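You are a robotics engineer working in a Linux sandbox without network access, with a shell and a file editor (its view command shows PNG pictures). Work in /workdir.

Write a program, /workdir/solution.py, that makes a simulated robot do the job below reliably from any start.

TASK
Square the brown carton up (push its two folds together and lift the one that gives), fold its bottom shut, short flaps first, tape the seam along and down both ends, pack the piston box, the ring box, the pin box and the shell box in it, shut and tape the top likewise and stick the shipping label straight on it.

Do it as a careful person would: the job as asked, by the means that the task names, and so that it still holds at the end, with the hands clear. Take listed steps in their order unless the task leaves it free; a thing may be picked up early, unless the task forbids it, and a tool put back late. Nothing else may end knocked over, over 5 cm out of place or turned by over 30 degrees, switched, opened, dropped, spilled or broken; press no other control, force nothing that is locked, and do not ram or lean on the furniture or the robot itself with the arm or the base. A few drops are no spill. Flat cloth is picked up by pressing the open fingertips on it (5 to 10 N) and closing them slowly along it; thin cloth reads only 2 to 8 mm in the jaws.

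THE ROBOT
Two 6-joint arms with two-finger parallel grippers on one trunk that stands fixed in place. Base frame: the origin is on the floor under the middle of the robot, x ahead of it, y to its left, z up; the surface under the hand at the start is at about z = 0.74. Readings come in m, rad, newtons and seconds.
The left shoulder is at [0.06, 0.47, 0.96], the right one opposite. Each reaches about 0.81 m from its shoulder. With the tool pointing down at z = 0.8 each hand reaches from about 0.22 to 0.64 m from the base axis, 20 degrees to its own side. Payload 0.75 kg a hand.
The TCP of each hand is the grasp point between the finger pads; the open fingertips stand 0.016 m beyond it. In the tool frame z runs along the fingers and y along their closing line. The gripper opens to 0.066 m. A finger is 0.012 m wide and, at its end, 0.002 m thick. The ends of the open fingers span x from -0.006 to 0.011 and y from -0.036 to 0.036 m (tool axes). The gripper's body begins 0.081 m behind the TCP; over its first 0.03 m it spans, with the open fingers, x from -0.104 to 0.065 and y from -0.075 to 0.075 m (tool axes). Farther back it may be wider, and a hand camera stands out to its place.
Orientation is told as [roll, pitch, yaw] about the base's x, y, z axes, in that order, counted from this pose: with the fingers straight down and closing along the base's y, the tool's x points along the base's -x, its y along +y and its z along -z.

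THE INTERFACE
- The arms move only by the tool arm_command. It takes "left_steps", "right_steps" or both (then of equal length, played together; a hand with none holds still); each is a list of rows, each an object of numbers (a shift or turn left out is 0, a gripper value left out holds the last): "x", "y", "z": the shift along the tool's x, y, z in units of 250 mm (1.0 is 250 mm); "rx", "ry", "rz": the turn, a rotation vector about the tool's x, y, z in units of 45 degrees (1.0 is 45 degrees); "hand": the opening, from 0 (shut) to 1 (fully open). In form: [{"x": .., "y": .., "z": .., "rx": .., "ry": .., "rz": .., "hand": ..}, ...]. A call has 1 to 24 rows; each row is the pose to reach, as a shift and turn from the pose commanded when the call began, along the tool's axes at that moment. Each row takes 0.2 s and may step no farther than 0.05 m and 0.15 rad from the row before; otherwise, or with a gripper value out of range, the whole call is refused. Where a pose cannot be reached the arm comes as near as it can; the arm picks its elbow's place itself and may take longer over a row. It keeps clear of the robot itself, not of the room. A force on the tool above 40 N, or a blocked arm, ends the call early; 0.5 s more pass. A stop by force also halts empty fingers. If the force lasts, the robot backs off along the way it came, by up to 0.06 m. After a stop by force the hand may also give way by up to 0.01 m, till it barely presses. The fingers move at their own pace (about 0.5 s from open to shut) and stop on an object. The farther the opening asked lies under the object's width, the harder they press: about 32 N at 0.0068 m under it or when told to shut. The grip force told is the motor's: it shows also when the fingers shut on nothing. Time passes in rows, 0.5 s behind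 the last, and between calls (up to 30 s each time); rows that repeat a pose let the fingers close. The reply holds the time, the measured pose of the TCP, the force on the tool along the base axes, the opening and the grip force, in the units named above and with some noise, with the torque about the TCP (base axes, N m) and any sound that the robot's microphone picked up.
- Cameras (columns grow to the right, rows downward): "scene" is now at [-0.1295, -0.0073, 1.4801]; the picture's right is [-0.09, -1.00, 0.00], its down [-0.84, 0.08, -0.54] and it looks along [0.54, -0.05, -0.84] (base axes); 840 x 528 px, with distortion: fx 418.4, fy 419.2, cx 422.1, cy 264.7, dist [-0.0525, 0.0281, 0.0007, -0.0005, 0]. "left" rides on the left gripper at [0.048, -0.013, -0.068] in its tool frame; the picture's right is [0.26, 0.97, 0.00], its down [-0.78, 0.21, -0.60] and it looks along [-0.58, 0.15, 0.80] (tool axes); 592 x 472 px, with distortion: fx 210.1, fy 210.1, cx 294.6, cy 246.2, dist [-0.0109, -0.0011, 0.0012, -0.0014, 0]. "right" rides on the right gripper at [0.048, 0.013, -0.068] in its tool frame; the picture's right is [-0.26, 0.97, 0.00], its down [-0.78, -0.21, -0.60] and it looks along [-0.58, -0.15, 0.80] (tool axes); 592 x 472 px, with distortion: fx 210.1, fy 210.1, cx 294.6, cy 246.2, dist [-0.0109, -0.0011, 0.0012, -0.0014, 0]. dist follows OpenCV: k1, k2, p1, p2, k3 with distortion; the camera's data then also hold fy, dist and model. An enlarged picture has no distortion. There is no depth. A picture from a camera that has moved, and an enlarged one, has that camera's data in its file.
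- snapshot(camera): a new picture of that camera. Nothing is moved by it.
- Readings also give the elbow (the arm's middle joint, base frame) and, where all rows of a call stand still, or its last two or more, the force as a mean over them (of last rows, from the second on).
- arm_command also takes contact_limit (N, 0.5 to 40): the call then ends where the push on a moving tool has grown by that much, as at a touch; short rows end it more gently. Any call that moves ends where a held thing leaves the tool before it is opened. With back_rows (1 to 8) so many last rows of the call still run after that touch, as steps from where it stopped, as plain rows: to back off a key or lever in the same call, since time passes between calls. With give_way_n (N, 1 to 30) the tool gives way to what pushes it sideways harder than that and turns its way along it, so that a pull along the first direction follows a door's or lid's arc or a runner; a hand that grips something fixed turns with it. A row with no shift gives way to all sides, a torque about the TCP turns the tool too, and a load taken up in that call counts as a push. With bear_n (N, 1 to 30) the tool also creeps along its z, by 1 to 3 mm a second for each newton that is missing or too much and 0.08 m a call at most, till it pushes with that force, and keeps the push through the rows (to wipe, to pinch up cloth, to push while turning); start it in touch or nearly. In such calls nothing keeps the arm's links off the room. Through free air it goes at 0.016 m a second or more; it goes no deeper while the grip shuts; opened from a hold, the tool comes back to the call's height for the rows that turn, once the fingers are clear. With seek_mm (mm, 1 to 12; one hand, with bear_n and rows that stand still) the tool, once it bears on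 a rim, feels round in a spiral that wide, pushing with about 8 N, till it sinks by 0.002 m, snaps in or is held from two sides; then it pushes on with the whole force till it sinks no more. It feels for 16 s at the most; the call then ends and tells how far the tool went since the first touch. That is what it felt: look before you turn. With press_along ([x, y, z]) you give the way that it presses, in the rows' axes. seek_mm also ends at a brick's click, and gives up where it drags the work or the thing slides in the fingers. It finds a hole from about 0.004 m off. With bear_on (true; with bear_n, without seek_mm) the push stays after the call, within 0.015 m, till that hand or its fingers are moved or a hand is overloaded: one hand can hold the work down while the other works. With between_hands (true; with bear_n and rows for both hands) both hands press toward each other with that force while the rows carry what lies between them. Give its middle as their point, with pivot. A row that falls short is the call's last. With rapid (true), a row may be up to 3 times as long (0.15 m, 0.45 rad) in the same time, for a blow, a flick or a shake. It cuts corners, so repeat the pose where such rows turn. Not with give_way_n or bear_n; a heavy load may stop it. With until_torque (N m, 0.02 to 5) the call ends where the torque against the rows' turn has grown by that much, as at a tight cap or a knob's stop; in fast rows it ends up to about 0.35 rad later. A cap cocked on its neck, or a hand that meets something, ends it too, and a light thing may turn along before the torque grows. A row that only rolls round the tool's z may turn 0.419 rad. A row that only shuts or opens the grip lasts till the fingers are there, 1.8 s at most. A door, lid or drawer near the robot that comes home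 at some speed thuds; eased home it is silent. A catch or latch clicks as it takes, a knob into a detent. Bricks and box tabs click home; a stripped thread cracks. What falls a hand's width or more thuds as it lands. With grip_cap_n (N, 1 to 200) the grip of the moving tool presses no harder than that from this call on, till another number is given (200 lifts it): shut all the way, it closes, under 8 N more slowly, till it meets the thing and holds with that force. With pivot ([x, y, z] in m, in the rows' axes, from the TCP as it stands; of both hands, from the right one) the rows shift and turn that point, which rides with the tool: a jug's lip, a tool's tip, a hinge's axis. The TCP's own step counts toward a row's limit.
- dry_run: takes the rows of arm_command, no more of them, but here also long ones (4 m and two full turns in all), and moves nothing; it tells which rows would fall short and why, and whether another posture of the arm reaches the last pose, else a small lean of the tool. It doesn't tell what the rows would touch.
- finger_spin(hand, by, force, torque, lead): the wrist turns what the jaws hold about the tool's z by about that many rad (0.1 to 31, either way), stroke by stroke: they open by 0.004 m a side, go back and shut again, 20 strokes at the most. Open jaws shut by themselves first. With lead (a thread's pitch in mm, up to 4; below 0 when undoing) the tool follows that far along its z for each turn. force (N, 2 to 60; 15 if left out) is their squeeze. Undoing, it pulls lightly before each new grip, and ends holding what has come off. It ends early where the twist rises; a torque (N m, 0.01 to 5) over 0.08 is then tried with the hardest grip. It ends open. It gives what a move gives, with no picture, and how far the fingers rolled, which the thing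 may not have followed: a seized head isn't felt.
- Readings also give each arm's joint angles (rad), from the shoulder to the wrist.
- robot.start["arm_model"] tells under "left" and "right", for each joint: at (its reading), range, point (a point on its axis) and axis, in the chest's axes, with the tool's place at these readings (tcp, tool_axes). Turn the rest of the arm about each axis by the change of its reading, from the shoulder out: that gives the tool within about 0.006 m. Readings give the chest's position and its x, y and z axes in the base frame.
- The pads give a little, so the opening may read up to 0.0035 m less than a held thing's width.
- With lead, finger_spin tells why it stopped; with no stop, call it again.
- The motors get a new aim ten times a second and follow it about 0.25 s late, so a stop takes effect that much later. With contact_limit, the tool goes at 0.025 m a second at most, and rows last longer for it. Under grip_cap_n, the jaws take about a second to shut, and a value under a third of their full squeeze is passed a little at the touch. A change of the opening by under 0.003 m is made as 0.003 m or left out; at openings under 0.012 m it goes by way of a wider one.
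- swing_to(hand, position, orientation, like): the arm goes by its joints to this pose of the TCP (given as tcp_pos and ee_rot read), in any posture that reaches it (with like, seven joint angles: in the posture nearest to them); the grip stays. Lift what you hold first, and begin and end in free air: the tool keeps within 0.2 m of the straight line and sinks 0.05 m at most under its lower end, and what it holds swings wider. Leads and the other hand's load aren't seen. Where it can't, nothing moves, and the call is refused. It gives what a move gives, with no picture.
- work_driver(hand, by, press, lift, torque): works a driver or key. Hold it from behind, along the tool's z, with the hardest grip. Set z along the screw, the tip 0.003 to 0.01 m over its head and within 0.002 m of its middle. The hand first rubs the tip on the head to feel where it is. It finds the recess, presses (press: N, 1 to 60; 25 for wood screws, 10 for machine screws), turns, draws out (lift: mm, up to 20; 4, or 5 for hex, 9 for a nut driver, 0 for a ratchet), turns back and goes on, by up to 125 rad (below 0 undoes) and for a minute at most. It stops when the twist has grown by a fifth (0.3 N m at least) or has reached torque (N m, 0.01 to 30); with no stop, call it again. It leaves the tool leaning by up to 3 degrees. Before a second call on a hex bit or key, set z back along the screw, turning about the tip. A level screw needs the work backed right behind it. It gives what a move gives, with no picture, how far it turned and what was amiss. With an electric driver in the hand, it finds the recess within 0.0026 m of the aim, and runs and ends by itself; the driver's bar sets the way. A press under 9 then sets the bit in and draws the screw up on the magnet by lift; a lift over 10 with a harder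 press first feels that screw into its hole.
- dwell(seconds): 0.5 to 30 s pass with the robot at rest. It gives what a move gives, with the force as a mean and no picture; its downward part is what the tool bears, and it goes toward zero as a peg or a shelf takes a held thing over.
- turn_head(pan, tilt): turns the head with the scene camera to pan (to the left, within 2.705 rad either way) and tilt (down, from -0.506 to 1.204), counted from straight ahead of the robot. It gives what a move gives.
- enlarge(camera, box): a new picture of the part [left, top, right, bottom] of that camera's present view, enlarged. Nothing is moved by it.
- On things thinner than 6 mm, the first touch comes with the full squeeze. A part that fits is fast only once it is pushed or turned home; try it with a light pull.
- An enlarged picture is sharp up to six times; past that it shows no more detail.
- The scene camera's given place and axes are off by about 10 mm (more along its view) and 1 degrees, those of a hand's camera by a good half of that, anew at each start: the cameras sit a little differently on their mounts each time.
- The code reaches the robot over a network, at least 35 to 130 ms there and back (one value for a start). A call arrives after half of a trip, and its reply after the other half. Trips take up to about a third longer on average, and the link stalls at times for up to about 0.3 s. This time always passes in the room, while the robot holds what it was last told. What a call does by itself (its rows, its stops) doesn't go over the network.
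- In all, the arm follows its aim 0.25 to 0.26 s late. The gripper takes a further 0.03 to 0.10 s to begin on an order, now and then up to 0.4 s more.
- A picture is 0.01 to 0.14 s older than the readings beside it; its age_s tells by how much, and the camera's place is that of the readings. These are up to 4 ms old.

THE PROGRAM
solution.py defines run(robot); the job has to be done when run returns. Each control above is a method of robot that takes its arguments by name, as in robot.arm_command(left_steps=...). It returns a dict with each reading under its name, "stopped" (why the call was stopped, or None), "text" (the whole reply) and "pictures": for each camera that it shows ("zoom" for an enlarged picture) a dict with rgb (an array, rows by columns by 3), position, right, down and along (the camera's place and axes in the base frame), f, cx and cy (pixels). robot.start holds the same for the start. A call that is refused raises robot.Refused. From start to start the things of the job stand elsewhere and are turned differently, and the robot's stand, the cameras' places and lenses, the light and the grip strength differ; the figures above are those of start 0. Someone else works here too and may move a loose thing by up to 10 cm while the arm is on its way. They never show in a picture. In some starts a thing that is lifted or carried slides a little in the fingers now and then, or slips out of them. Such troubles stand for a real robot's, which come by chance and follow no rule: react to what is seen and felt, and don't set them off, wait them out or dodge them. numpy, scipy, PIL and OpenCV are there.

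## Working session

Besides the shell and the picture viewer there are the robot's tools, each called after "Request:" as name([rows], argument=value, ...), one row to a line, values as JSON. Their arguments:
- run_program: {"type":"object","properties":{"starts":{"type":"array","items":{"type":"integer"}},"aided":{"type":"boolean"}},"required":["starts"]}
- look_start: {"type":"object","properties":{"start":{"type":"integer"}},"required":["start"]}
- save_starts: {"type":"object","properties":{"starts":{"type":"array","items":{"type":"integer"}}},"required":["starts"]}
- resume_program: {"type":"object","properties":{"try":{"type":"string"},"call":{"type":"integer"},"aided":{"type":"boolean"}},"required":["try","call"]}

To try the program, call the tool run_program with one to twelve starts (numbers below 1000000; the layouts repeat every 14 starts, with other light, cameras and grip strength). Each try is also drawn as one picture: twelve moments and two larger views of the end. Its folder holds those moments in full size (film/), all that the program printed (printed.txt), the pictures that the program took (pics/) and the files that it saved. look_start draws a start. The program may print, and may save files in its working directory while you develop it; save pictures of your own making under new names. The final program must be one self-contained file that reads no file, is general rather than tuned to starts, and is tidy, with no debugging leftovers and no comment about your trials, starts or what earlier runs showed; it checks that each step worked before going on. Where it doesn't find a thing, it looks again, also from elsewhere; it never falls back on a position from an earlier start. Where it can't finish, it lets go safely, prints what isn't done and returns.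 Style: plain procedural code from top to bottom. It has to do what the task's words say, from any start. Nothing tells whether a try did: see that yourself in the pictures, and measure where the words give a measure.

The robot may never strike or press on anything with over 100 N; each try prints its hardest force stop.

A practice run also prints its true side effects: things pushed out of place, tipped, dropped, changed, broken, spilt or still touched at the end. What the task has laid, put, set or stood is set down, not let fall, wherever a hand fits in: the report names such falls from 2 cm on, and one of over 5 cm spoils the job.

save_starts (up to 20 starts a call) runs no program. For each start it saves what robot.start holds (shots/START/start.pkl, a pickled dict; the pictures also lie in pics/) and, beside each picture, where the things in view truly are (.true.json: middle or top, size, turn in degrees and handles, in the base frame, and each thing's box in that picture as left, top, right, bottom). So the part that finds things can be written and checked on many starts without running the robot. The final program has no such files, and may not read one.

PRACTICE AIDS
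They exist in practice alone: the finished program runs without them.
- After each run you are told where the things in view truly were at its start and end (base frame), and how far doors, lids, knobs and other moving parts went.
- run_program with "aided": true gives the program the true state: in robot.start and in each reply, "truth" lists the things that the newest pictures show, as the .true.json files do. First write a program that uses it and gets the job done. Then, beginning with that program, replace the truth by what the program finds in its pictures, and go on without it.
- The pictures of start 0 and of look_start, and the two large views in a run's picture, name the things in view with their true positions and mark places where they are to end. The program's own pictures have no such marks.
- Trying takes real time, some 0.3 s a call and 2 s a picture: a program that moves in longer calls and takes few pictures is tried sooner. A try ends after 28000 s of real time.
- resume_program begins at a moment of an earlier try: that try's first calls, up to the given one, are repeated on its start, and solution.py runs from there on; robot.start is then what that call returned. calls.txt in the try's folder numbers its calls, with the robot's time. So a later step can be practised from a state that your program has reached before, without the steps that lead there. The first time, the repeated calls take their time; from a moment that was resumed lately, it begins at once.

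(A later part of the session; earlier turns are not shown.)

```bash
cd /workdir && cat src/b_vision.py
```

```text
# ---------------------------------------------------------------- seeing

def tints(rgb):
    """Red and blue against green, and brightness, as logarithms counted from the colour of the green mat."""
    c = np.log(cv2.GaussianBlur(rgb.astype(np.float32), (0, 0), 0.6) + 8)
    t = np.dstack([c[..., 0] - c[..., 1], c[..., 2] - c[..., 1], c[..., 1]])
    mat = (np.abs(t[..., 0] + 0.17) < 0.09) & (np.abs(t[..., 1] + 0.1) < 0.12) & (t[..., 2] > 4.2)
    return (t - (np.median(t[mat], axis=0) if mat.sum() > 2000 else (-0.17, -0.1, 4.9))).transpose(2, 0, 1)


def digest(picture, camera):
    """A picture's lens, its camera's true pose and its masks of colours."""
    left, _, right = np.linalg.svd(np.c_[picture['right'], picture['down'], picture['along']])
    given = pose(picture['position'], left @ right)
    arm = measured(camera) @ inv(forward(camera, read_joints(camera))) if camera in HANDS else np.eye(4)
    red, blue, light = tints(picture['rgb'])
    return dict(
        camera=camera, pose=arm @ given @ S['mount'][camera], dist=np.array(picture.get('dist', np.zeros(5)), float),
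        K=np.array([[picture['f'], 0, picture['cx']], [0, picture.get('fy', picture['f']), picture['cy']], [0, 0, 1.0]]),
        foreign=np.maximum(np.hypot(red, blue) / 0.44, np.maximum(-light / 1.1, light / 0.9)),
        mat=(np.abs(red) < 0.08) & (np.abs(blue) < 0.08) & (light > -0.55) & (light < 0.45),
        brown=(red > 0.27) & (red < 0.5) & (blue < -0.1) & (blue > -0.42) & (light > -0.8),
        orange=(red > 0.44) & (red < 0.85) & (blue < -0.42) & (light > -1.0),
        yellow=(red > 0.1) & (red < 0.44) & (blue < -0.48) & (light > -0.4),
        warm=red - blue > 0.45, red=(red > 0.8) & (blue > -0.4), blue=(blue > 0.35) & (red < 0.05), green=(red < -0.28) & (blue < 0),
        white=(np.abs(red - 0.17) < 0.12) & (np.abs(blue - 0.09) < 0.14) & (light > 0.3), dark=light < -0.55)


def look(camera='scene'):
    return digest(call('snapshot', camera=camera)['pictures'][camera], camera)


def look_closely(view, point, radius):
    """An enlarged picture, from the view's camera, of what lies within the radius of a point."""
    centre = pixels(view, [point])[0]
    half = vec(1.3, 1) * max(radius * view['K'][0, 0] / np.linalg.norm(point - view['pose'][:3, 3]), 40)
    box = np.clip([centre - half, centre + half], 0, np.subtract(view['mat'].shape[::-1], 1)).astype(int)
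    if (box[1] - box[0]).min() < 20:
        return view
    return digest(call('enlarge', camera=view['camera'], box=box.ravel().tolist())['pictures']['zoom'], view['camera'])


def search(name, finder, *args):
    """Look for a thing with the head, then with the head turned, then from above with each hand."""
    found = finder(look(), *args)
    for pan in (0.35, -0.35):
        if found is None:
            call('turn_head', pan=pan, tilt=0.9)
            found = finder(look(), *args)
            call('turn_head', pan=0.0, tilt=0.8)
    for hand in HANDS:
        if found is None:
            goto({hand: [pose((0.5, -0.2 * SIDE[hand], 1.08), rot('y', -25) @ DOWN @ rot('z', 180))]})
            found = finder(look(hand), *args)
            park(hand)
    if found is None:
        raise Trouble('the %s is not in sight' % name)
    return found


def pixels(view, points):
    local = apply(inv(view['pose']), points)
    local[:, 2] = np.maximum(local[:, 2], 0.3 * np.linalg.norm(local[:, :2], axis=1) + 1e-6)
    return cv2.projectPoints(local, np.zeros(3), np.zeros(3), view['K'], view['dist'])[0][:, 0]


def rays(view, uv):
    """Unit directions, in the camera's axes, through these pixels."""
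    if not len(uv):
        return np.zeros((0, 3))
    flat = cv2.undistortPoints(np.array(uv, float).reshape(-1, 1, 2), view['K'], view['dist'])[:, 0]
    return np.c_[flat, np.ones(len(flat))] / np.sqrt(1 + (flat ** 2).sum(1))[:, None]


def on_level(view, uv, height):
    """Where these pixels lie if they show something at this height over the table."""
    way, eye = rays(view, uv) @ view['pose'][:3, :3].T, view['pose'][:3, 3]
    return eye + way * ((TABLE + height - eye[2]) / np.minimum(way[:, 2], -0.01))[:, None]


def grown(mask, n):
    return cv2.dilate(mask.astype(np.uint8), np.ones((2 * n + 1, 2 * n + 1), np.uint8)) > 0


def shrunk(mask, n):
    return ~grown(~mask, n)


def coords(mask):
    return np.argwhere(mask)[:, ::-1]


def blobs(mask, least=20):
    """The connected parts of a mask, largest first."""
    _, labels, stats, _ = cv2.connectedComponentsWithStats(mask.astype(np.uint8))
    areas = stats[1:, cv2.CC_STAT_AREA]
    return [labels == i + 1 for i in np.argsort(-areas)[:12] if areas[i] >= least]


def outline(view, mask, count=250):
    """Rays to the border between the mat and the thing that the mask shows."""
    n = 3 if view['K'][0, 0] < 500 else 5
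    wanted = grown(shrunk(view['mat'], 1), n + 1) & grown(mask, n)
    level, points = view['foreign'] - 0.5, []
    for a, b, way in ((level[:, :-1], level[:, 1:], (1, 0)), (level[:-1], level[1:], (0, 1))):
        i, j = np.nonzero((a * b < 0) & wanted[:a.shape[0], :a.shape[1]])
        points.append(np.c_[j, i] + np.outer(a[i, j] / (a[i, j] - b[i, j]), way))
    points = np.vstack(points)
    return rays(view, points[::len(points) // count + 1])


def rim(view, mask, near, count=250):
    """Rays to a mask's border within an area, except where the black fingers or the picture's edge cut it off."""
    hidden = grown(shrunk(view['dark'] & ~mask, 2), 5)
    hidden[:3], hidden[-3:], hidden[:, :3], hidden[:, -3:] = True, True, True, True
    points = coords(mask & ~shrunk(mask, 1) & near & ~hidden)
    return rays(view, points[::len(points) // count + 1])


def filled(mask):
    hull = cv2.convexHull(coords(mask).astype(np.int32))
    return cv2.fillConvexPoly(np.zeros(mask.shape, np.uint8), hull, 1) > 0


def area_of(view, mask, place):
    return mask.sum() * (np.linalg.norm(place - view['pose'][:3, 3]) / view['K'][0, 0]) ** 2


def block(T, low, high):
    return apply(T, list(itertools.product(*zip(low, high))))


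def disc(T, centre, radius, width):
    return apply(T, [(centre[0] + radius * cos(a), centre[1] + radius * sin(a), z)
                     for a in range(0, 360, 15) for z in (-width / 2, width / 2)])


def drawn(view, parts):
    """The mask that these convex parts would fill in a picture."""
    mask = np.zeros(view['mat'].shape, np.uint8)
    for part in parts:
        cv2.fillConvexPoly(mask, cv2.convexHull(np.clip(pixels(view, part), -5000, 5000).round().astype(np.int32)), 1)
    return mask > 0


def agreement(view, mask, parts):
    """How well the parts cover the mask and nothing of the mat, from 0 to 1."""
    model = drawn(view, parts)
    hit = (model & mask).sum()
    return hit / max(1, hit + (mask & ~model).sum() + (model & view['mat']).sum())


def nearest_edges(directions, parts):
    """For each ray, the two corners of the nearest edge in the outline of convex parts given in the camera's axes."""
    facing = axes(np.vstack(parts).mean(0), x=(1, 0, 0))
    least, pairs, first = np.full(len(directions), np.inf), np.zeros((len(directions), 2), int), 0
    for part in parts:
        flat = part @ facing
        a = cv2.convexHull((flat[:, :2] / flat[:, 2:]).astype(np.float32), returnPoints=False)[:, 0]
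        b = np.roll(a, -1)
        normals = np.cross(part[b], part[a])
        outside = directions @ (normals / (np.linalg.norm(normals, axis=1)[:, None] + 1e-12)).T
        better = outside.max(1) < least
        least[better] = outside.max(1)[better]
        pairs[better] = first + np.c_[a, b][outside.argmax(1)[better]]
        first += len(part)
    return pairs


def fit(outlines, model, start, spread, reach=0.03):
    """Fit a model's numbers to outlines. model(numbers) gives convex parts and a camera pose for each outline.

    Returns the numbers and the share of the outlines' points that lie on the model's outline."""
    start, spread = np.array(start, float), np.array(spread, float)

    def misses(x, pairs):
        parts, cameras = model(start + x * spread)
        corners, found = np.vstack(parts), []
        for directions, T, pair in zip(outlines, cameras, pairs):
            local = apply(inv(T), corners)
            normals = np.cross(local[pair[:, 1]], local[pair[:, 0]])
            found.append((normals * directions).sum(1) / (np.linalg.norm(normals, axis=1) + 1e-12)
                         * np.linalg.norm(local.mean(0)))
        return np.concatenate(found)

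    x = np.zeros(len(start))
    for scale in np.geomspace(reach, 0.001, 4 + int(2.5 * np.log(reach / 0.001))):
        parts, cameras = model(start + x * spread)
        pairs = [nearest_edges(directions, [apply(inv(T), part) for part in parts])
                 for directions, T in zip(outlines, cameras)]
        miss = misses(x, pairs)
        weight = 1 / (1 + (miss / scale / 2) ** 2) / max(0.003, scale)
        slope = np.array([(misses(x + d, pairs) - miss) * weight / 1e-3 for d in 1e-3 * np.eye(len(x))]).T
        x -= np.linalg.solve(slope.T @ slope + np.eye(len(x)), slope.T @ (miss * weight) + x)
    return start + x * spread, np.mean(np.abs(misses(x, pairs)) < 0.0025)


def best_fit(view, mask, model, starts, spread, reach=0.02):
    """Fit parts to one picture from several starts. Returns the best numbers and their quality from 0 to 1."""
    directions = outline(view, mask)
    if len(directions) < 25:
        return None, 0.0
    best = (None, 0.0)
    for start in starts:
        numbers, share = fit([directions], lambda x: (model(x), [view['pose']]), start, spread, reach)
        quality = share * agreement(view, mask, model(numbers))
        if quality > best[1]:
            best = (numbers, quality)
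        if quality > 0.8:
            break
    return best


def centred(view, mask, model, start, height):
    """The start numbers, shifted in x and y so that the model's silhouette has the mask's middle."""
    start = np.array(start, float)
    middle = on_level(view, [coords(mask).mean(0)], height)[0]
    start[:2] += (middle - np.vstack(model(start)).mean(0))[:2]
    own = coords(drawn(view, model(start)))
    if len(own):
        start[:2] += (middle - on_level(view, [own.mean(0)], height)[0])[:2]
    return start


def on_mat(point):
    """How far inside the border of the bench's mat a point lies."""
    return cv2.pointPolygonTest(S['mat'], (float(point[0]), float(point[1])), True)


# ---------------------------------------------------------------- the things

LENGTH, WIDTH, CARD, FLAP = 0.21, 0.15, 0.0037, 0.0762
LONG_WALL, SHORT_WALL = 0.101, 0.094
ON_FLAPS, ON_BOTTOM = LONG_WALL + FLAP, LONG_WALL + CARD
BOXES = {'piston box': ('blue', (0.054, 0.054, 0.052)), 'ring box': ('red', (0.056, 0.056, 0.020)),
         'pin box': ('green', (0.056, 0.028, 0.024)), 'shell box': ('yellow', (0.050, 0.040, 0.028))}
ROLLER = vec(0.235, -0.0335, 0)
ROLL, ROLL_RADIUS, GUN_HEIGHT = vec(0.125, 0.0245, 0), 0.055, 0.029
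LYING_SPREAD = (0.03, 0.03, 0.0005, 0.002, 0.002, 0.2)
LABEL_SIZE, FEEDER_HEIGHT = (0.114, 0.076), 0.075


def carton_parts(T, shear=90, upper=(0, 0, 0, 0), lower=(0, 0, 0, 0)):
    """Walls and flaps of the carton. T is the middle of the tube, z along it; the flaps' angles count inward."""
    side = WIDTH * vec(cos(shear), sin(shear), 0)
    hinges = [vec(x * LENGTH / 2, 0, 0) + y * side / 2 for x, y in ((-1, -1), (1, -1), (1, 1), (-1, 1))]
    parts = []
    for k in range(4):
        length, half = ((LENGTH, LONG_WALL / 2), (WIDTH, SHORT_WALL / 2))[k % 2]
        wall = T @ pose(hinges[k], axes((0, 0, 1), x=hinges[(k + 1) % 4] - hinges[k]))
        parts.append(block(wall, (-0.001, -CARD, -half), (length + 0.001, 0, half)))
        for way, angle in ((1, upper[k]), (-1, lower[k])):
            hinge = wall @ pose((0, 0, way * half), rot('x', -way * angle))
            parts.append(block(hinge, (0.0027, -CARD, 0), (length - 0.0027, 0, way * FLAP)))
    return parts


def lying(x, y, yaw, shear):
    """The middle of the tube when it lies on the long wall whose middle is at x, y."""
    return spot(x, y, yaw, CARD) @ pose(R=rot('x', 90)) @ pose(WIDTH / 2 * vec(cos(shear), sin(shear), 0))


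def flat_parts(x):
    return carton_parts(lying(*x[:3], 2), 2)


def carton_mask(view):
    """The largest patch of card over the mat, with the tape on it, or None."""
    brown, either = shrunk(view['brown'], 1), shrunk(view['brown'] | view['orange'], 1)
    for patch in blobs(grown(either, 4), 1500):
        cards = blobs(patch & brown, patch.sum() // 40)
        if cards:
            mask = filled(np.any(cards, axis=0)) & either
            middle = on_level(view, [coords(mask).mean(0)], 0.05)[0]
            if on_mat(middle) > 0 and area_of(view, mask, middle) > 0.012:
                return mask
    return None


def carton_view(view):
    """An enlarged picture of the carton and its mask in that, or None."""
    mask = carton_mask(view)
    if mask is not None:
        view = look_closely(view, on_level(view, [coords(mask).mean(0)], 0.05)[0], 0.24)
        mask = carton_mask(view)
    return view, mask


def find_flat(view):
    """Where the flat carton lies: x, y and yaw of its lowest wall. The slits show which way round it is."""
    view, mask = carton_view(view)
    if mask is None:
        return None
    corners = cv2.boxPoints(cv2.minAreaRect(on_level(view, coords(mask)[::7], 0.01)[:, :2].astype(np.float32)))
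    yaw = heading(max(corners[1] - corners[0], corners[2] - corners[1], key=np.linalg.norm))
    best = (0.0, None)
    for turn in (yaw, yaw + 180):
        x, quality = best_fit(view, mask, flat_parts, [centred(view, mask, flat_parts, (0, 0, wrap(turn)), 0.01)],
                              (0.05, 0.05, 10))
        if quality > 0.6:
            slits = drawn(view, [block(spot(*x), (0.042, s * 0.06, 0.012), (0.048, s * 0.12, 0.012)) for s in (-1, 1)])
            score = quality + (slits & view['dark']).sum() / max(1, slits.sum())
            if score > best[0]:
                best = (score, x)
    return best[1]


def find_lying(view):
    """Where the opened tube lies: x, y and yaw of its lowest wall, and the angle of its corners."""
    view, mask = carton_view(view)
    if mask is None:
        return None

    def model(x):
        return carton_parts(lying(*x), x[3])

    starts = [centred(view, mask, model, (0, 0, yaw, shear), 0.05) for yaw in (-90, -60, -120) for shear in (85, 45)]
    x, quality = best_fit(view, mask, model, starts, (0.05, 0.05, 15, 25), 0.04)
    return x if quality > 0.6 else None


def find_standing(view, H, flaps, C):
    """The standing carton's frame, the angles of its upper flaps and that of its corners, from guesses at them."""
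    view, mask = carton_view(view)
    if mask is None:
        return None

    def model(x):
        return carton_parts(spot(*x[:3], H - LONG_WALL / 2), x[3], x[4:], [0 if H == ON_FLAPS else 90] * 4)

    guess = np.r_[C[:2, 3], heading(C[:3, 0]), 90, flaps]
    starts = [guess] + [centred(view, mask, model, guess + turn * np.eye(8)[2], H / 2) for turn in (0, 30, -30, 60, -60, 90)]
    x, quality = best_fit(view, mask, model, starts, (0.05, 0.05, 15, 10, 12, 8, 12, 8), 0.03)
    DEV['quality'] = quality
    return (spot(*x[:3]), x[4:], x[3]) if quality > 0.55 else None


def box_patches(view, name):
    """Patches of this box's colour with the white labels on them, and their places."""
    colour, size = BOXES[name]
    pixel = (view['pose'][2, 3] - TABLE) / view['K'][0, 0]
    join = int(0.004 / pixel) + 1
    labels = cv2.connectedComponents(view['white'].astype(np.uint8))[1]
    for patch in blobs(grown(view[colour], join)):
        white = np.isin(labels, labels[patch & view['white']])
        if white.any():
            mask = filled(patch & view[colour] | white) & ~view['mat']
            place = on_level(view, [coords(mask).mean(0)], size[2] / 2)[0]
            if on_mat(place) > -0.03 and 0.0005 < area_of(view, mask, place) < 0.012:
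                yield mask, place


def fit_box(view, name, around, radius):
    """The box near this place as a solid, whichever face it lies on, or None."""
    size = np.array(BOXES[name][1])
    for mask, place in box_patches(view, name):
        if np.linalg.norm((place - around)[:2]) < radius:
            best = (0.35, None)
            for half in (size / 2, size[[0, 2, 1]] / 2, size[[1, 2, 0]] / 2):
                x, quality = best_fit(view, mask, lambda x: [block(spot(*x, half[2]), -half, half)],
                                      [(*place[:2], yaw) for yaw in range(0, 180, 30)], (0.03, 0.03, 60), 0.008)
                if quality > best[0] + (0.1 if best[1] else 0):
                    best = (quality, (spot(*x, half[2]), half))
                if best[0] > 0.7:
                    break
            if best[1]:
                return best[1]
    return None


def find_box(view, name):
    for _, place in box_patches(view, name):
        solid = fit_box(look_closely(view, place, 0.07), name, place, 0.04)
        if solid:
            return solid
    return None


def gun_parts(G):
    """The handle, the roll, the roller and the tape between the two."""
    strip = apply(G, [(x, y, z) for x, y in ((0.166, 0.061), (0.244, -0.0255), (0.243, -0.0265)) for z in (-0.024, 0.024)])
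    return [block(G, (-0.06, -0.01, -0.015), (0.06, 0.01, 0.015)), disc(G, ROLL, ROLL_RADIUS, 0.048),
            disc(G, ROLLER, 0.012, 0.048), strip]


def gun_solids(G):
    return [(G, vec(0.06, 0.01, 0.015)), (G @ pose(ROLL), vec(0.055, 0.055, 0.026)),
            (G @ pose((0.21, -0.02, 0)), vec(0.04, 0.03, 0.026))]


def fit_gun(view, G, spread, reach=0.02):
    """The gun's pose from its outline in a picture, starting at G; None if they don't agree."""
    size = reach * view['K'][0, 0] / np.linalg.norm(apply(G, ROLL) - view['pose'][:3, 3])
    solid = shrunk(grown(shrunk(view['warm'], 1), 3), 2)
    directions = rim(view, solid, grown(drawn(view, gun_parts(G)), int(size)))
    if len(directions) < 40:
        return None
    x, share = fit([directions], lambda x: (gun_parts(G @ nudge(x)), [view['pose']]), np.zeros(6), spread, reach)
    DEV['share'] = share
    return G @ nudge(x) if share > 0.55 else None


def find_gun(view):
    """The pose of the tape gun that lies on the bench: first from its roll and its handle, then from its outline."""
    for patch in blobs(grown(shrunk(view['orange'], 1), 2), 100):
        place = on_level(view, [coords(patch).mean(0)], 0.04)[0]
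        if on_mat(place) > 0 and area_of(view, patch, place) > 0.004:
            closer = look_closely(view, place, 0.19)
            rolls = blobs(grown(shrunk(closer['orange'] | closer['red'], 10), 10) & closer['orange'], 300)
            roll = filled(rolls[0]) if rolls else closer['red']
            for handle in blobs(closer['red'] & ~grown(roll, 2), 300):
                centre, grasp = on_level(closer, [coords(roll).mean(0), coords(handle).mean(0)], GUN_HEIGHT)
                if abs(np.linalg.norm(centre - grasp) - np.linalg.norm(ROLL)) < 0.03:
                    G = spot(*centre[:2], heading(centre - grasp) - heading(ROLL), GUN_HEIGHT) @ pose(-ROLL)
                    G = fit_gun(closer, G, LYING_SPREAD, 0.012)
                    if G is not None:
                        return G
    return None


def label_at(view, height):
    """The pose of a white sheet of the label's size at this height, with x along it and away from the robot."""
    for patch in blobs(grown(view['white'], 1), 150):
        points = on_level(view, coords(filled(patch & view['white'])), height)[:, :2]
        centre, size, angle = cv2.minAreaRect(points.astype(np.float32))
        if on_mat(centre) > 0 and np.abs(np.subtract(sorted(size)[::-1], LABEL_SIZE)).max() < 0.014:
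            return spot(*centre, wrap(angle + 90 * (size[0] < size[1]), 180), height)
    return None


def find_label(view):
    """The pose of the label on its feeder."""
    L = label_at(view, FEEDER_HEIGHT)
    return None if L is None else label_at(look_closely(view, L[:3, 3], 0.1), FEEDER_HEIGHT)


def feeder_solids(L):
    return [(L @ pose((0.026, 0, -FEEDER_HEIGHT / 2)), vec(0.06, 0.06, FEEDER_HEIGHT / 2)), (L, vec(0.057, 0.038, 0.002))]


# ---------------------------------------------------------------- calibration

def viewpoints(hand, target, count):
    """Postures, as unlike as can be, from which the hand's camera looks at the target, in a short order."""
    options = []
    for bearing, tilt, roll, distance, wrist in itertools.product(
            range(0, 360, 45), (10, 30, 50), range(0, 360, 45), (0.19, 0.25), (1, -1)):
        R = rot('z', heading(target - shoulder(hand)) + bearing) @ rot('y', -tilt) @ DOWN @ rot('z', roll)
        T = pose(target - R[:, 2] * distance, R)
        q = solve(hand, T, wrist)
        if q is not None and np.abs(JOINT_RANGE - q[:, None]).min() > 0.2 and abs(q[4]) > 0.3 and T[2, 3] > 0.89 \
                and np.all(q > JOINT_RANGE[:, 0]) and np.all(q < JOINT_RANGE[:, 1]) and clearance([T], OPEN) > 0.04:
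            options.append(q)
    if len(options) < count:
        raise Trouble('the carton lies too far from the %s arm' % hand)
    weighted, picked = np.array(options) * (3, 2, 2, 1, 1.5, 0.5), [0]
    while len(picked) < count:
        picked.append(np.linalg.norm(weighted[:, None] - weighted[picked], axis=2).min(1).argmax())
    order = [S['q'][hand]]
    while picked:
        nearest = min(picked, key=lambda i: np.abs(options[i] - order[-1]).max())
        picked.remove(nearest)
        order.append(options[nearest])
    return order[1:]


def find_mat():
    view = look()
    points = on_level(view, coords(blobs(shrunk(view['mat'], 1))[0]), 0)
    S['mat'] = cv2.convexHull(points[:, :2].astype(np.float32))


def calibrate():
    """Find the joints' offsets and the cameras' true mounts from many views of the flat carton."""
    before = search('carton', find_flat)
    target = apply(spot(*before), (WIDTH / 2, 0, 0))
    shots = []
    for hand in HANDS:
        for q in viewpoints(hand, target, 8):
            swing({hand: route(hand, q)}, grips={hand: OPEN})
            call('dwell', seconds=0.5)
            view = look(hand)
            shots.append((hand, joints(hand), inv(measured(hand)) @ view['pose'],
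                          outline(view, grown(shrunk(view['brown'], 2), 2))))
        park(hand)
    if np.abs((search('carton', find_flat) - before) / (0.003, 0.003, 0.7)).max() > 1:
        raise Trouble('the carton was moved')
    view, mask = carton_view(look())

    def model(x):
        arms = dict(zip(HANDS, x[9:].reshape(2, 12)))
        return flat_parts(x), [view['pose'] @ nudge(x[3:9])] + [
            forward(hand, q + arms[hand][:6]) @ mount @ nudge(arms[hand][6:]) for hand, q, mount, _ in shots]

    spread = [0.05, 0.05, 10] + [0.012] * 3 + [0.017] * 3 + 2 * ([0.025] * 5 + [0.05] + [0.005] * 3 + [0.01] * 3)
    x, share = fit([outline(view, mask)] + [shot[3] for shot in shots], model,
                   np.r_[before, np.zeros(30)], spread, 0.05)
    if share < 0.7:
        raise Trouble('the views of the carton do not agree')
    S['mount']['scene'] = S['mount']['scene'] @ nudge(x[3:9])
    for hand, arm in zip(HANDS, x[9:].reshape(2, 12)):
        S['offset'][hand] = S['offset'][hand] + arm[:6]
        S['mount'][hand] = S['mount'][hand] @ nudge(arm[6:])
        S['q'][hand] = S['q'][hand] + arm[:6]
        S['aim'][hand] = forward(hand, S['q'][hand])
    find_mat()


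def wake(robot):
    S.update(robot=robot, now=robot.start, heard='', sent={}, aim={}, q={}, load=dict.fromkeys(HANDS, NO_LOAD),
             way=dict.fromkeys(HANDS, np.zeros(6)), offset=dict.fromkeys(HANDS, np.zeros(6)),
             mount=dict.fromkeys(HANDS + ('scene',), np.eye(4)), things={})
    halted()
    call('turn_head', pan=0.0, tilt=0.8)
    for hand in HANDS:
        anchor(hand)
    park()
    find_mat()
```

```bash
cd /workdir && cat src/c_paths.py
```

```text
# ---------------------------------------------------------------- the hands' paths
# C is the carton's frame on the table: x along it, toward the right hand's end. H is the height of its rim.

END = LENGTH / 2 + CARD
FOLDING = (10, 25, 40, 55, 70, 80, 90)
SPREADING = (14, -10, -35, -60, -85, -105, -125)


def tip_at(point, R):
    """The pose with the middle of the fingertips at this point."""
    return pose(point - R @ (0.004, 0, TIP), R)


def dragging_path(hand, A, B, roll):
    """Shut fingers come down on the flat carton at A, take it along to B and rise."""
    across = blend(A, B, 0.5)[1, :3] * -SIDE[hand]
    local = vec(WIDTH / 2, 0, 0.009) + across * 0.1
    R = rot('z', 50 * SIDE[hand]) @ rot('y', -25) @ DOWN @ rot('z', roll)
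    path = [tip_at(apply(blend(A, B, t), local), R) for t in np.linspace(0, 1, 7)]
    return [raised(path[0], 0.07)] + path + [raised(path[-1], 0.07)]


def opening_paths(F):
    """Both hands come down at the folds, push them together, and the right one raises its fold in an arc.

    Each path lists: above, down, five steps of pushing, six of raising, four of bending over, four of leaving."""
    chisel = rot('y', -45) @ rot('z', 90) @ DOWN
    wedge = rot('y', 45) @ rot('z', 180) @ DOWN
    left = [(-0.014, 0.09), (-0.014, 0.0014)] + [(-0.002, 0.0014)] * 11 + [(-0.04, 0.005), (-0.1, 0.05)] + [(-0.12, 0.12)] * 6
    right = [(0.165, 0.09), (0.165, 0.0064)] + [(0.152, z) for z in (0.0064, 0.0064, 0.012, 0.022, 0.034)]
    arc = [(30, 0.138), (45, 0.14), (60, 0.14), (75, 0.14), (90, 0.14), (105, 0.14), (115, 0.13), (120, 0.13),
           (130, 0.13), (140, 0.13), (120, 0.14), (100, 0.14), (80, 0.16), (65, 0.2)]
    right += [(r * cos(a), 0.005 + r * sin(a)) for a, r in arc]
    return {'left': [F @ at_tip((x - LENGTH / 2, 0, z), chisel) for x, z in left],
            'right': [F @ at_tip((x + LENGTH / 2, 0, z), wedge) for x, z in right]}


def end_hold(hand, B, tilt, gap, roll):
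    """Both fingertips at the hand's end wall. B is the middle of the walls, with y along the fingertips' line."""
    inward = vec(-SIDE[hand], 0, 0)
    R = rot('y', -SIDE[hand] * tilt) @ axes(inward, x=(0, 0, -1)) @ rot('z', roll)
    return B @ tip_at(-inward * (END + gap + 0.005 * abs(sin(tilt))), R)


def carry_path(hand, keys, roll):
    """Come down beside the end wall, hold it through the keys (pose, tilt), let go and rise."""
    (first, tilt), (last, last_tilt) = keys[0], keys[-1]
    before, after = end_hold(hand, first, tilt, 0.028, roll), end_hold(hand, last, last_tilt, 0.028, roll)
    held = [end_hold(hand, B, angle, -0.009, roll) for B, angle in keys]
    return [raised(before, 0.07), before] + held + [after, raised(after, 0.07)]


def sliding(A, B, H):
    return [(raised(blend(A, B, t), H - 0.04), 64) for t in np.linspace(0, 1, 7)]


def standing_up(A, B):
    """From lying at A to standing at B on the flaps that point away from the robot."""
    keys = []
    for t in np.linspace(0, 1, 10):
        height = (ON_FLAPS - LONG_WALL / 2) * sin(90 * t) + (WIDTH / 2 + CARD) * cos(90 * t) + 0.015 * min(1, 4 * t)
        keys.append((raised(blend(A, B, t), height) @ pose(R=rot('x', 90 - 90 * t)) @ pose((0, 0.018, 0)), 35))
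    return keys + [(raised(keys[-1][0], -0.016), 35)]


def turning_over(A, B, way):
    """From standing on the flaps at A, rolling over in the air, to standing on the bottom at B."""
    start, end = ON_FLAPS - LONG_WALL / 2, ON_BOTTOM - LONG_WALL / 2
    keys = [(raised(A, start), 35), (raised(B, start + 0.035), 35)]
    keys += [(raised(B, start + 0.035) @ pose(R=rot('x', way * a)), 35 * cos(a)) for a in range(15, 181, 15)]
    return keys + [(raised(B, end + height) @ pose(R=rot('x', 180)), -35) for height in (0.02, -0.003)]


def straddle(hand, C, outside, z, roll):
    """The fingers across the hand's end wall, their middle so far outside of it."""
    s = SIDE[hand]
    R = rot('y', s * 10) @ axes((0, 0, -1), y=(1, 0, 0)) @ rot('z', roll)
    return C @ tip_at(vec(s * (LENGTH / 2 + outside), 0, z), R)


def short_flap_path(hand, C, H, roll):
    """The inner finger of the open hand lays the short flap over, then both fingers straddle flap and wall."""
    inner = [(0.035, 0.12), (0.035, 0.06), (0.01, 0.06), (-0.02, 0.055), (-0.043, 0.035), (-0.05, 0.012), (-0.047, -0.025),
             (-0.034, -0.042)]
    return [straddle(hand, C, u + OPEN / 2, H - 0.003 + z, roll) for u, z in inner]


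def flap_point(side, H, angle, radius, outside):
    """A point beside the long flap on the side of +y (1) or -y (-1) that has turned inward by the angle."""
    return vec(0, side * (WIDTH / 2 - radius * sin(angle) + outside * cos(angle)),
               H + radius * cos(angle) + outside * sin(angle))


def from_side(side, slope, skew=0):
    """The tool pointing across the carton from that side, so many degrees downward and turned toward its +x."""
    return rot('z', side * skew) @ axes((0, -side * cos(slope), -sin(slope)), x=(0, -side * sin(slope), cos(slope)))


def long_flap_path(hand, C, H, start, skew, roll):
    """Shut fingers come down outside the hand's long flap and follow it round until it is flat."""
    side = -SIDE[hand]
    R = from_side(side, 35 if hand == 'left' else 55, skew) @ rot('z', roll)
    path = [C @ tip_at(flap_point(side, H, a, 0.06 - max(a, 0) / 5000, 0.008) - (0.02, 0, 0), R)
            for a in (start, start / 2, *FOLDING)]
    return [shifted(path[0], C[:3, :3] @ (0, side * 0.04, 0.07))] + path


def presser(C, y, z, skew):
    """The left fingers, shut and lying low, with their tips at this place on top of the carton."""
    return C @ tip_at(vec(-0.02, y, z + 0.005), from_side(1, 27, skew))


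def spreading_path(hand, C, H, side, roll):
    """A fingertip draws the long flap on that side outward and bends it down."""
    path = []
    for angle in SPREADING:
        R = rot('x', 8 * (side < 0)) @ rot('y', SIDE[hand] * 33) @ axes((0, 0, -1), y=(0, 1, 0)) @ rot('z', roll)
        path.append(C @ tip_at(flap_point(side, H, angle, 0.06, -0.002), R))
    return [raised(path[0], 0.06)] + path


def gun_hold(droop):
    """The tool in the gun's frame: on the handle's front, the gun's nose hanging down by the angle."""
    return pose((0.038, 0, 0.002), rot('y', -droop) @ rot('z', 180) @ DOWN)


def rolling_gun(C, x, z, pitch, normal):
    """The gun's pose with its roller touching this place in the seam's plane, pointing along the pitch."""
    R = axes((0, -1, 0), x=(cos(pitch), 0, sin(pitch)))
    return C @ pose(vec(x + 0.012 * cos(normal), 0, z + 0.012 * sin(normal)) - R @ ROLLER, R)


def tape_course(H):
    """The roller's way over the carton in four legs: x, z, the gun's pitch, the face's normal and the push."""
    top, pitch = H + 0.002, 210 if H == ON_FLAPS else 220
    up = [(END + 0.022, H - 0.058, pitch, 0, 0)] + [(END, H - z, pitch, 0, 5.5) for z in (0.058, 0.04, 0.02, 0, -0.012, -0.024)]
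    up += [(0.097, top, 240, 90, 2), (0.097, top, 265, 90, 7), (0.08, top, 270, 90, 7), (0.06, top, 270, 90, 7)]
    along = [(x, top, 275, 90, 7) for x in (0.02, -0.02, -0.06, -0.09)] + [(-0.1, top, 290, 90, 6), (-0.1, top, 305, 90, 2)]
    down = [(-END - 0.012, top, 320, 135, 0), (-END - 0.003, H - 0.008, 325, 180, 0), (-END, H - 0.01, 325, 180, 4)]
    down += [(-END, H - z, 325, 180, 5.5) for z in (0.02, 0.04, 0.062)]
    off = [(-END - 0.004, H - 0.05, 322, 180, 0), (-END - 0.012, H, 310, 180, 0), (-END - 0.012, H + 0.075, 290, 180, 0)]
    return up, along, down, off
```

```bash
cd /workdir && cat src/d_steps.py
```

```text
# ---------------------------------------------------------------- planning the bench

ROLLS = (0, 180)


def obstacles(*without):
    return [solid for name, solids in S['things'].items() if name not in without for solid in solids]


def corners(solid):
    return apply(solid[0], list(itertools.product(*[(-half, 0, half) for half in solid[1]])))


def gap_between(solid, others):
    return min([1.0] + [min(distance_to(corners(solid), other), distance_to(corners(other), solid)) for other in others])


def flat_solid(F):
    return F @ pose((WIDTH / 2, 0, 0)), vec((LENGTH + WIDTH) / 2, LONG_WALL / 2 + FLAP, 0.012)


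def standing_solid(C, H):
    return raised(C, H / 2), vec(END, WIDTH / 2 + CARD, H / 2)


def best_path(hand, paths, width=OPEN, solids=None):
    solids = obstacles() if solids is None else solids
    return choose(paths, lambda path: margin(hand, path, width, solids))


def holding_paths(keys):
    return {hand: best_path(hand, [carry_path(hand, keys, roll) for roll in ROLLS]) for hand in HANDS}


def pressing_skew(C, H, start):
    """How far the left hand has to come from the carton's near end to reach its flap and the seam."""
    return choose((0, 20, 35, 48), lambda skew: margin('left', long_flap_path('left', C, H, start, skew, 0) + [
        presser(C, y, H, skew) for y in (-0.016, 0.05)], 0, obstacles()))


def taping_margin(C):
    """How comfortably a carton at C can be shut and taped, from below 0 to 1."""
    support = min(on_mat(p) for p in corners(standing_solid(C, 0))) + 0.03
    lane = (C @ pose((0.21, 0, 0.1)), vec(0.11, 0.026, 0.1))
    room = min(support / 0.015, gap_between(lane, S['things']['feeder']) / 0.025,
               gap_between(standing_solid(C, ON_FLAPS), obstacles(*BOXES)) / 0.06, 1.0)
    for H, start in ((ON_BOTTOM, -65), (ON_FLAPS, -20)):
        if room > 0:
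            course = [rolling_gun(C, *step[:4]) @ gun_hold(45) for leg in tape_course(H) for step in leg]
            room = min(room, margin('right', course, 0.02, S['things']['feeder']))
            for hand in HANDS:
                room = min(room, max(margin(hand, carry_path(hand, sliding(C, C, H)[:1], roll), OPEN, obstacles(*BOXES))
                                     for roll in ROLLS))
    return room


def see_gun():
    G = search('tape gun', find_gun)
    S['things']['gun'] = gun_solids(G)
    return G


def see_label():
    L = search('shipping label', find_label)
    S['things']['feeder'] = feeder_solids(L)
    return L


def survey():
    S['gun home'] = see_gun()
    see_label()
    for name in BOXES:
        see_box(name)


def plan_bench(F):
    """Choose where the carton is opened, where it is turned and packed, and where it is taped."""
    front = 0.5 - on_mat((0.5, -0.1))
    places = [spot(x, y, yaw) for x in np.arange(0.32, 0.43, 0.02) for y in np.arange(-0.18, 0, 0.02)
              for yaw in range(-32, -57, -4)]
    places.sort(key=lambda C: abs(C[0, 3] - 0.34) + abs(C[1, 3] + 0.09) + abs(heading(C[:3, 0]) + 40) / 300)
    S['taping'] = choose(places, taping_margin)
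    S['packing'] = spot(max(0.38, front + 0.1), 0.02, -90)
    places = [spot(x, y, -90) for x in max(0.38, front + 0.115) + vec(0, 0.025) for y in (0.02, -0.02, 0.06, 0.1, 0.14)]
    places.sort(key=lambda A: abs(A[1, 3] - 0.02) + 0.3 * np.linalg.norm(A[:2, 3] - F[:2, 3]))
    S['opening'] = choose(places, lambda A: min(
        gap_between(flat_solid(A), obstacles(*BOXES)) / 0.04,
        clearance(opening_paths(A)['right'], OPEN, obstacles(*BOXES)) / 0.012, 1.0))


def work_zones(F):
    """Where no box may stand while the carton is handled."""
    sweep = [flat_solid(blend(F, S['opening'], t)) for t in np.linspace(0, 1, 5)]
    return [(T, half + 0.025) for T, half in sweep] + [
        (S['opening'] @ pose((0.05, 0, 0)), vec(0.33, 0.06, 0.1)), (S['packing'], vec(0.14, 0.17, 0.1)),
        (S['packing'], vec(0.33, 0.05, 0.1)), (S['taping'] @ pose((0.09, 0, 0)), vec(0.26, 0.14, 0.1))]


# ---------------------------------------------------------------- steps that are common

def settle(hand, T):
    """Come to a pose in spite of the joints' friction. Returns the shift that the aim needed."""
    for _ in range(3):
        miss = T[:3, 3] - measured(hand)[:3, 3]
        if np.linalg.norm(miss) > 0.002:
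            move({hand: shifted(S['aim'][hand], np.clip(miss, -0.01, 0.01))}, 0.05)
    return S['aim'][hand][:3, 3] - T[:3, 3]


def advance(goals, speed, grips=None, **options):
    stopped = move(goals, speed, grips, **options)
    if stopped:
        raise Trouble('the arms were stopped: %s' % stopped)


def opening_of(hand):
    return S['now'][hand + '_opening']


def moved(A, B, distance=0.004, degrees=3):
    return np.linalg.norm(A[:2, 3] - B[:2, 3]) > distance or abs(wrap(heading(A[:3, 0]) - heading(B[:3, 0]), 180)) > degrees


def withdraw():
    """Lift the hands clear of whatever they are at, open and park them."""
    for hand in HANDS:
        S['load'][hand] = NO_LOAD
        if np.abs(S['q'][hand][:3] - PARKED).max() > 0.05:
            T = measured(hand)
            outward = shifted(T, -0.025 * T[:3, 2])
            for path in ([outward, raised(outward, 0.1)], [raised(T, 0.1)], [outward]):
                if best_posture(hand, [T] + path)[1] > 0:
                    move({hand: path}, 0.08)
                    break
    park()


def persist(step, *args, tries=3):
    """Do a step, and do it again from a fresh look if it did not work."""
    for left in reversed(range(tries)):
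        try:
            return step(*args)
        except Trouble as trouble:
            print('%s: %s' % (step.__name__.replace('_', ' '), trouble))
            withdraw()
            if not left:
                raise
    return None


# ---------------------------------------------------------------- boxes

def box_holds(half, tilts):
    """Tool poses in a box's frame, near its top and tilted about the closing line, with the width between the jaws."""
    for tilt in tilts:
        z = max(half[2] - 0.006, 0.004 + TIP * cos(tilt) + 0.009 * abs(sin(tilt)) - half[2])
        for turn in (0, 90, 180, 270):
            yield pose((0, 0, z), rot('z', turn) @ rot('y', tilt) @ DOWN) @ pose((-0.004, 0, 0)), 2 * half[int(turn % 180 == 0)]


def from_above(T, height=0.1):
    return [raised(T, height), T]


def see_box(name):
    S['things'][name] = [search(name, find_box, name)]
    return S['things'][name][0]


def pick_box(hand, name, hold, width):
    """Look at the box from just above, grip it and lift it."""
    B, half = S['things'][name][0]
    goto({hand: from_above(B @ hold)}, {hand: OPEN})
    for height in (0.1, 0.045):
        move({hand: raised(B @ hold, height)})
        seen = fit_box(look(hand), name, B[:3, 3], 0.03)
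        if seen is None or np.abs(np.sort(seen[1]) - np.sort(half)).max() + abs(seen[1][2] - half[2]) > 0.001:
            raise Trouble('the %s is no longer where it was' % name)
        period = 90 if abs(half[0] - half[1]) < 0.001 else 180
        turn = wrap(heading(seen[0][:3, 0]) - heading(B[:3, 0]), period)
        B = pose(seen[0][:3, 3], rot('z', turn) @ B[:3, :3])
        if abs(turn) > 20:
            raise Trouble('the %s was turned' % name)
    above = raised(B @ hold, 0.045)
    move({hand: above}, 0.06)
    advance({hand: shifted(B @ hold, settle(hand, above))}, 0.05)
    settle(hand, B @ hold)
    squeeze({hand: 0})
    if abs(opening_of(hand) + 0.0015 - width) > 0.004:
        squeeze({hand: OPEN})
        raise Trouble('the grip missed the %s' % name)
    held = inv(B) @ measured(hand)
    S['load'][hand] = (0.1, np.zeros(3))
    advance({hand: raised(S['aim'][hand], 0.11)}, 0.12)
    return held


def put_box(hand, name, path, width):
    """Carry the held box to the path's first pose, lower it along the rest, let go and rise."""
    goto({hand: path})
    if opening_of(hand) < width - 0.006:
        raise Trouble('the %s slipped out' % name)
    advance({hand: path[1:-1] + [raised(path[-1], 0.015)]}, 0.1)
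    advance({hand: shifted(path[-1], settle(hand, raised(path[-1], 0.015)) - (0, 0, 0.002))}, 0.04)
    S['load'][hand] = NO_LOAD
    squeeze({hand: width + 0.01})
    advance({hand: path[-2::-1]}, 0.1)


def left_reach(point):
    return np.linalg.norm(point[:2] - shoulder('left')[:2])


def free_spots(name, zones, taken):
    """Places for a box, the best first: out of the work zones and near the left hand, else merely vacant."""
    others = obstacles(name)
    spots = []
    for x, y in itertools.product(np.arange(0.27, 0.66, 0.02), np.arange(-0.1, 0.6, 0.02)):
        point = vec(x, y, TABLE)
        if on_mat(point) > 0.045 and min(distance_to([point], solid) for solid in others + taken) > 0.06:
            aside = min([1.0] + [distance_to([point], zone) for zone in zones]) > 0.045 and left_reach(point) < 0.67
            spots.append((np.hypot(x - 0.38, y - 0.38) + (0 if aside else 1), x, y))
    return [place[1:] for place in sorted(spots)]


def shifting_plan(name, zones, taken):
    """A hand, a hold, its width and a pose that bring the box to the best spot that can be reached."""
    B, half = S['things'][name][0]
    solids, spots, best = obstacles(name), free_spots(name, zones, taken), None
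    for hand in HANDS:
        for hold, width in box_holds(half, (0, 15, -15, 30, -30, 45, -45, 57, -57)):
            if margin(hand, from_above(B @ hold), OPEN, solids) > 0.4:
                for rank, (x, y) in enumerate(spots[:None if best is None else best[0]]):
                    lean = heading(vec(x, y, 0) - shoulder(hand)) - heading(hold[:3, 2] + 0.01 * hold[:3, 0])
                    targets = [spot(x, y, lean + turn, half[2]) for turn in (0, 45, -45)]
                    targets = [T for T in targets if solve(hand, raised(T @ hold, 0.1), 1) is not None
                               and margin(hand, from_above(T @ hold), OPEN, solids) > 0.6]
                    if targets:
                        best = (rank, hand, hold, width, targets[0])
                        break
    if best is None:
        raise Trouble('no hand can fetch the %s' % name)
    return best[1:]


def shift_box(name, zones, taken):
    see_box(name)
    hand, hold, width, target = shifting_plan(name, zones, taken)
    held = pick_box(hand, name, hold, width)
    put_box(hand, name, from_above(target @ held), width)
    park(hand)
    see_box(name)


def in_the_way(name, zones):
    solid = S['things'][name][0]
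    return gap_between(solid, zones) < 0 or left_reach(solid[0][:3, 3]) > 0.68


def clear_bench(F):
    """Move the boxes out of the work zones, to where the left hand can take them later."""
    zones = work_zones(F)
    for _ in range(10):
        names = [name for name in BOXES if in_the_way(name, zones)]
        if not names:
            return
        nearest = min(names, key=lambda name: left_reach(S['things'][name][0][0][:3, 3]))
        persist(shift_box, nearest, zones, [flat_solid(F)])
    raise Trouble('there is no room for the boxes')


# ---------------------------------------------------------------- erecting the carton

def see_flat():
    return spot(*search('flat carton', find_flat))


def check_place(finder, where):
    """With the hands about to touch the carton, make sure that it is still where it was seen."""
    now = finder(look())
    if now is not None and moved(spot(*now[:3]), where, 0.008, 4):
        raise Trouble('the carton was moved')


def place_flat():
    """Draw the flat carton to where it is opened."""
    for _ in range(5):
        F = see_flat()
        if not moved(F, S['opening'], 0.02, 6) and F[1, 0] < 0:
            return
        goal = blend(F, S['opening'], min(1.0, 1.0 / np.linalg.norm(turn_between(F, S['opening']))))
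        paths = {hand: best_path(hand, [dragging_path(hand, F, goal, roll) for roll in (0, 180, 90, 270)], 0) for hand in HANDS}
        goto(paths, dict.fromkeys(HANDS, 0))
        check_place(find_flat, F)
        advance({hand: raised(paths[hand][1], 0.01) for hand in HANDS}, 0.1)
        advance({hand: [pressing(hand, T, vec(0, 0, -8), apply(T, (0, 0, TIP))) for T in paths[hand][1:-1]] for hand in HANDS}, 0.06)
        advance({hand: paths[hand][-1] for hand in HANDS}, 0.1)
        park()
    raise Trouble('the flat carton does not follow the fingers')


def square_up():
    """Push the folds together, raise the one that gives and bend the tube past square so that it stays open."""
    place_flat()
    F = see_flat()
    paths = opening_paths(F)
    goto(paths, {'left': 0, 'right': OPEN})
    check_place(find_flat, F)
    advance({hand: raised(paths[hand][1], 0.02) for hand in HANDS}, 0.1)
    advance({hand: raised(paths[hand][1], -0.004) for hand in HANDS}, 0.04)
    for hand in HANDS:
        level = measured(hand)[2, 3] - paths[hand][1][2, 3]
        paths[hand] = [raised(T, level) for T in paths[hand]]
        for k, push in enumerate((0, 0, 8, 18, 20, 22, 22, 12, 8, 6, 4, 3, 2) if hand == 'left' else (0, 0, 8, 18, 20, 22, 22)):
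            T = paths[hand][k]
            paths[hand][k] = pressing(hand, T, -SIDE[hand] * push * F[:3, 0] - (0, 0, 2), apply(T, (0, 0, TIP)))
    advance({hand: paths[hand][2:7] for hand in HANDS}, 0.03)
    advance({hand: paths[hand][7:17] for hand in HANDS}, 0.06)
    advance({hand: paths[hand][17:] for hand in HANDS}, 0.12)
    park()
    if search('opened carton', find_lying)[3] < 68:
        raise Trouble('the carton did not stay open')


def carry(paths, speed):
    """Hold the carton between the hands along their paths."""
    advance({hand: paths[hand][1] for hand in HANDS}, 0.1)
    advance({hand: paths[hand][2] for hand in HANDS}, 0.04)
    advance({hand: paths[hand][3:-3] for hand in HANDS}, speed, turn=0.4)
    advance({hand: paths[hand][-3:-1] for hand in HANDS}, 0.04)
    advance({hand: paths[hand][-1] for hand in HANDS}, 0.1)
    park()


def stand_up():
    x, y, yaw, shear = search('opened carton', find_lying)
    A = spot(x, y, yaw) @ pose((WIDTH / 2 * cos(shear), 0, 0))
    paths = holding_paths(standing_up(A, S['packing']))
    goto(paths, dict.fromkeys(HANDS, 0.06))
    check_place(find_lying, spot(x, y, yaw))
    carry(paths, 0.08)
    see_standing(ON_FLAPS, (0, 0, 0, 0), S['packing'])


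def see_standing(H, flaps, expected):
    """The frame of the standing carton, turned by half a turn if need be so that x points to the right."""
    C, angles, S['shear'] = search('standing carton', find_standing, H, flaps, expected)
    if C[:2, 0] @ (0.4, -1) < 0:
        C, angles = C @ pose(R=rot('z', 180)), np.roll(angles, 2)
    S['carton'], S['flaps'] = C, angles
    return C


def check_standing(H, flaps, C):
    now = find_standing(look(), H, flaps, C)
    if now is not None and moved(now[0], C, 0.008, 4):
        raise Trouble('the carton was moved')


def slide(H, flaps, goal):
    """Slide the standing carton to a place between both hands."""
    for _ in range(3):
        C = see_standing(H, flaps, S['carton'])
        if not moved(C, goal, 0.012, 4) and abs(S['shear'] - 90) < 5:
            return C
        paths = holding_paths(sliding(C, goal, H))
        goto(paths, dict.fromkeys(HANDS, 0.06))
        check_standing(H, flaps, C)
        carry(paths, 0.07)
        S['carton'] = goal
    raise Trouble('the carton does not come to its place')


def fold_short_flaps(H, flaps):
    """Lay both short flaps over and pinch each against its wall, so that it stays down."""
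    C = see_standing(H, flaps, S['carton'])
    paths = {hand: best_path(hand, [short_flap_path(hand, C, H, roll) for roll in ROLLS]) for hand in HANDS}
    goto(paths, dict.fromkeys(HANDS, OPEN))
    check_standing(H, flaps, C)
    advance({hand: paths[hand][1:] for hand in HANDS}, 0.06)
    squeeze(dict.fromkeys(HANDS, 0.014))
    call('dwell', seconds=2)
    pinched = all(opening_of(hand) < 0.02 for hand in HANDS)
    squeeze(dict.fromkeys(HANDS, OPEN))
    advance({hand: [paths[hand][-2], raised(paths[hand][-2], 0.12)] for hand in HANDS}, 0.06)
    park()
    if not pinched:
        raise Trouble('a short flap was not pinched')
```

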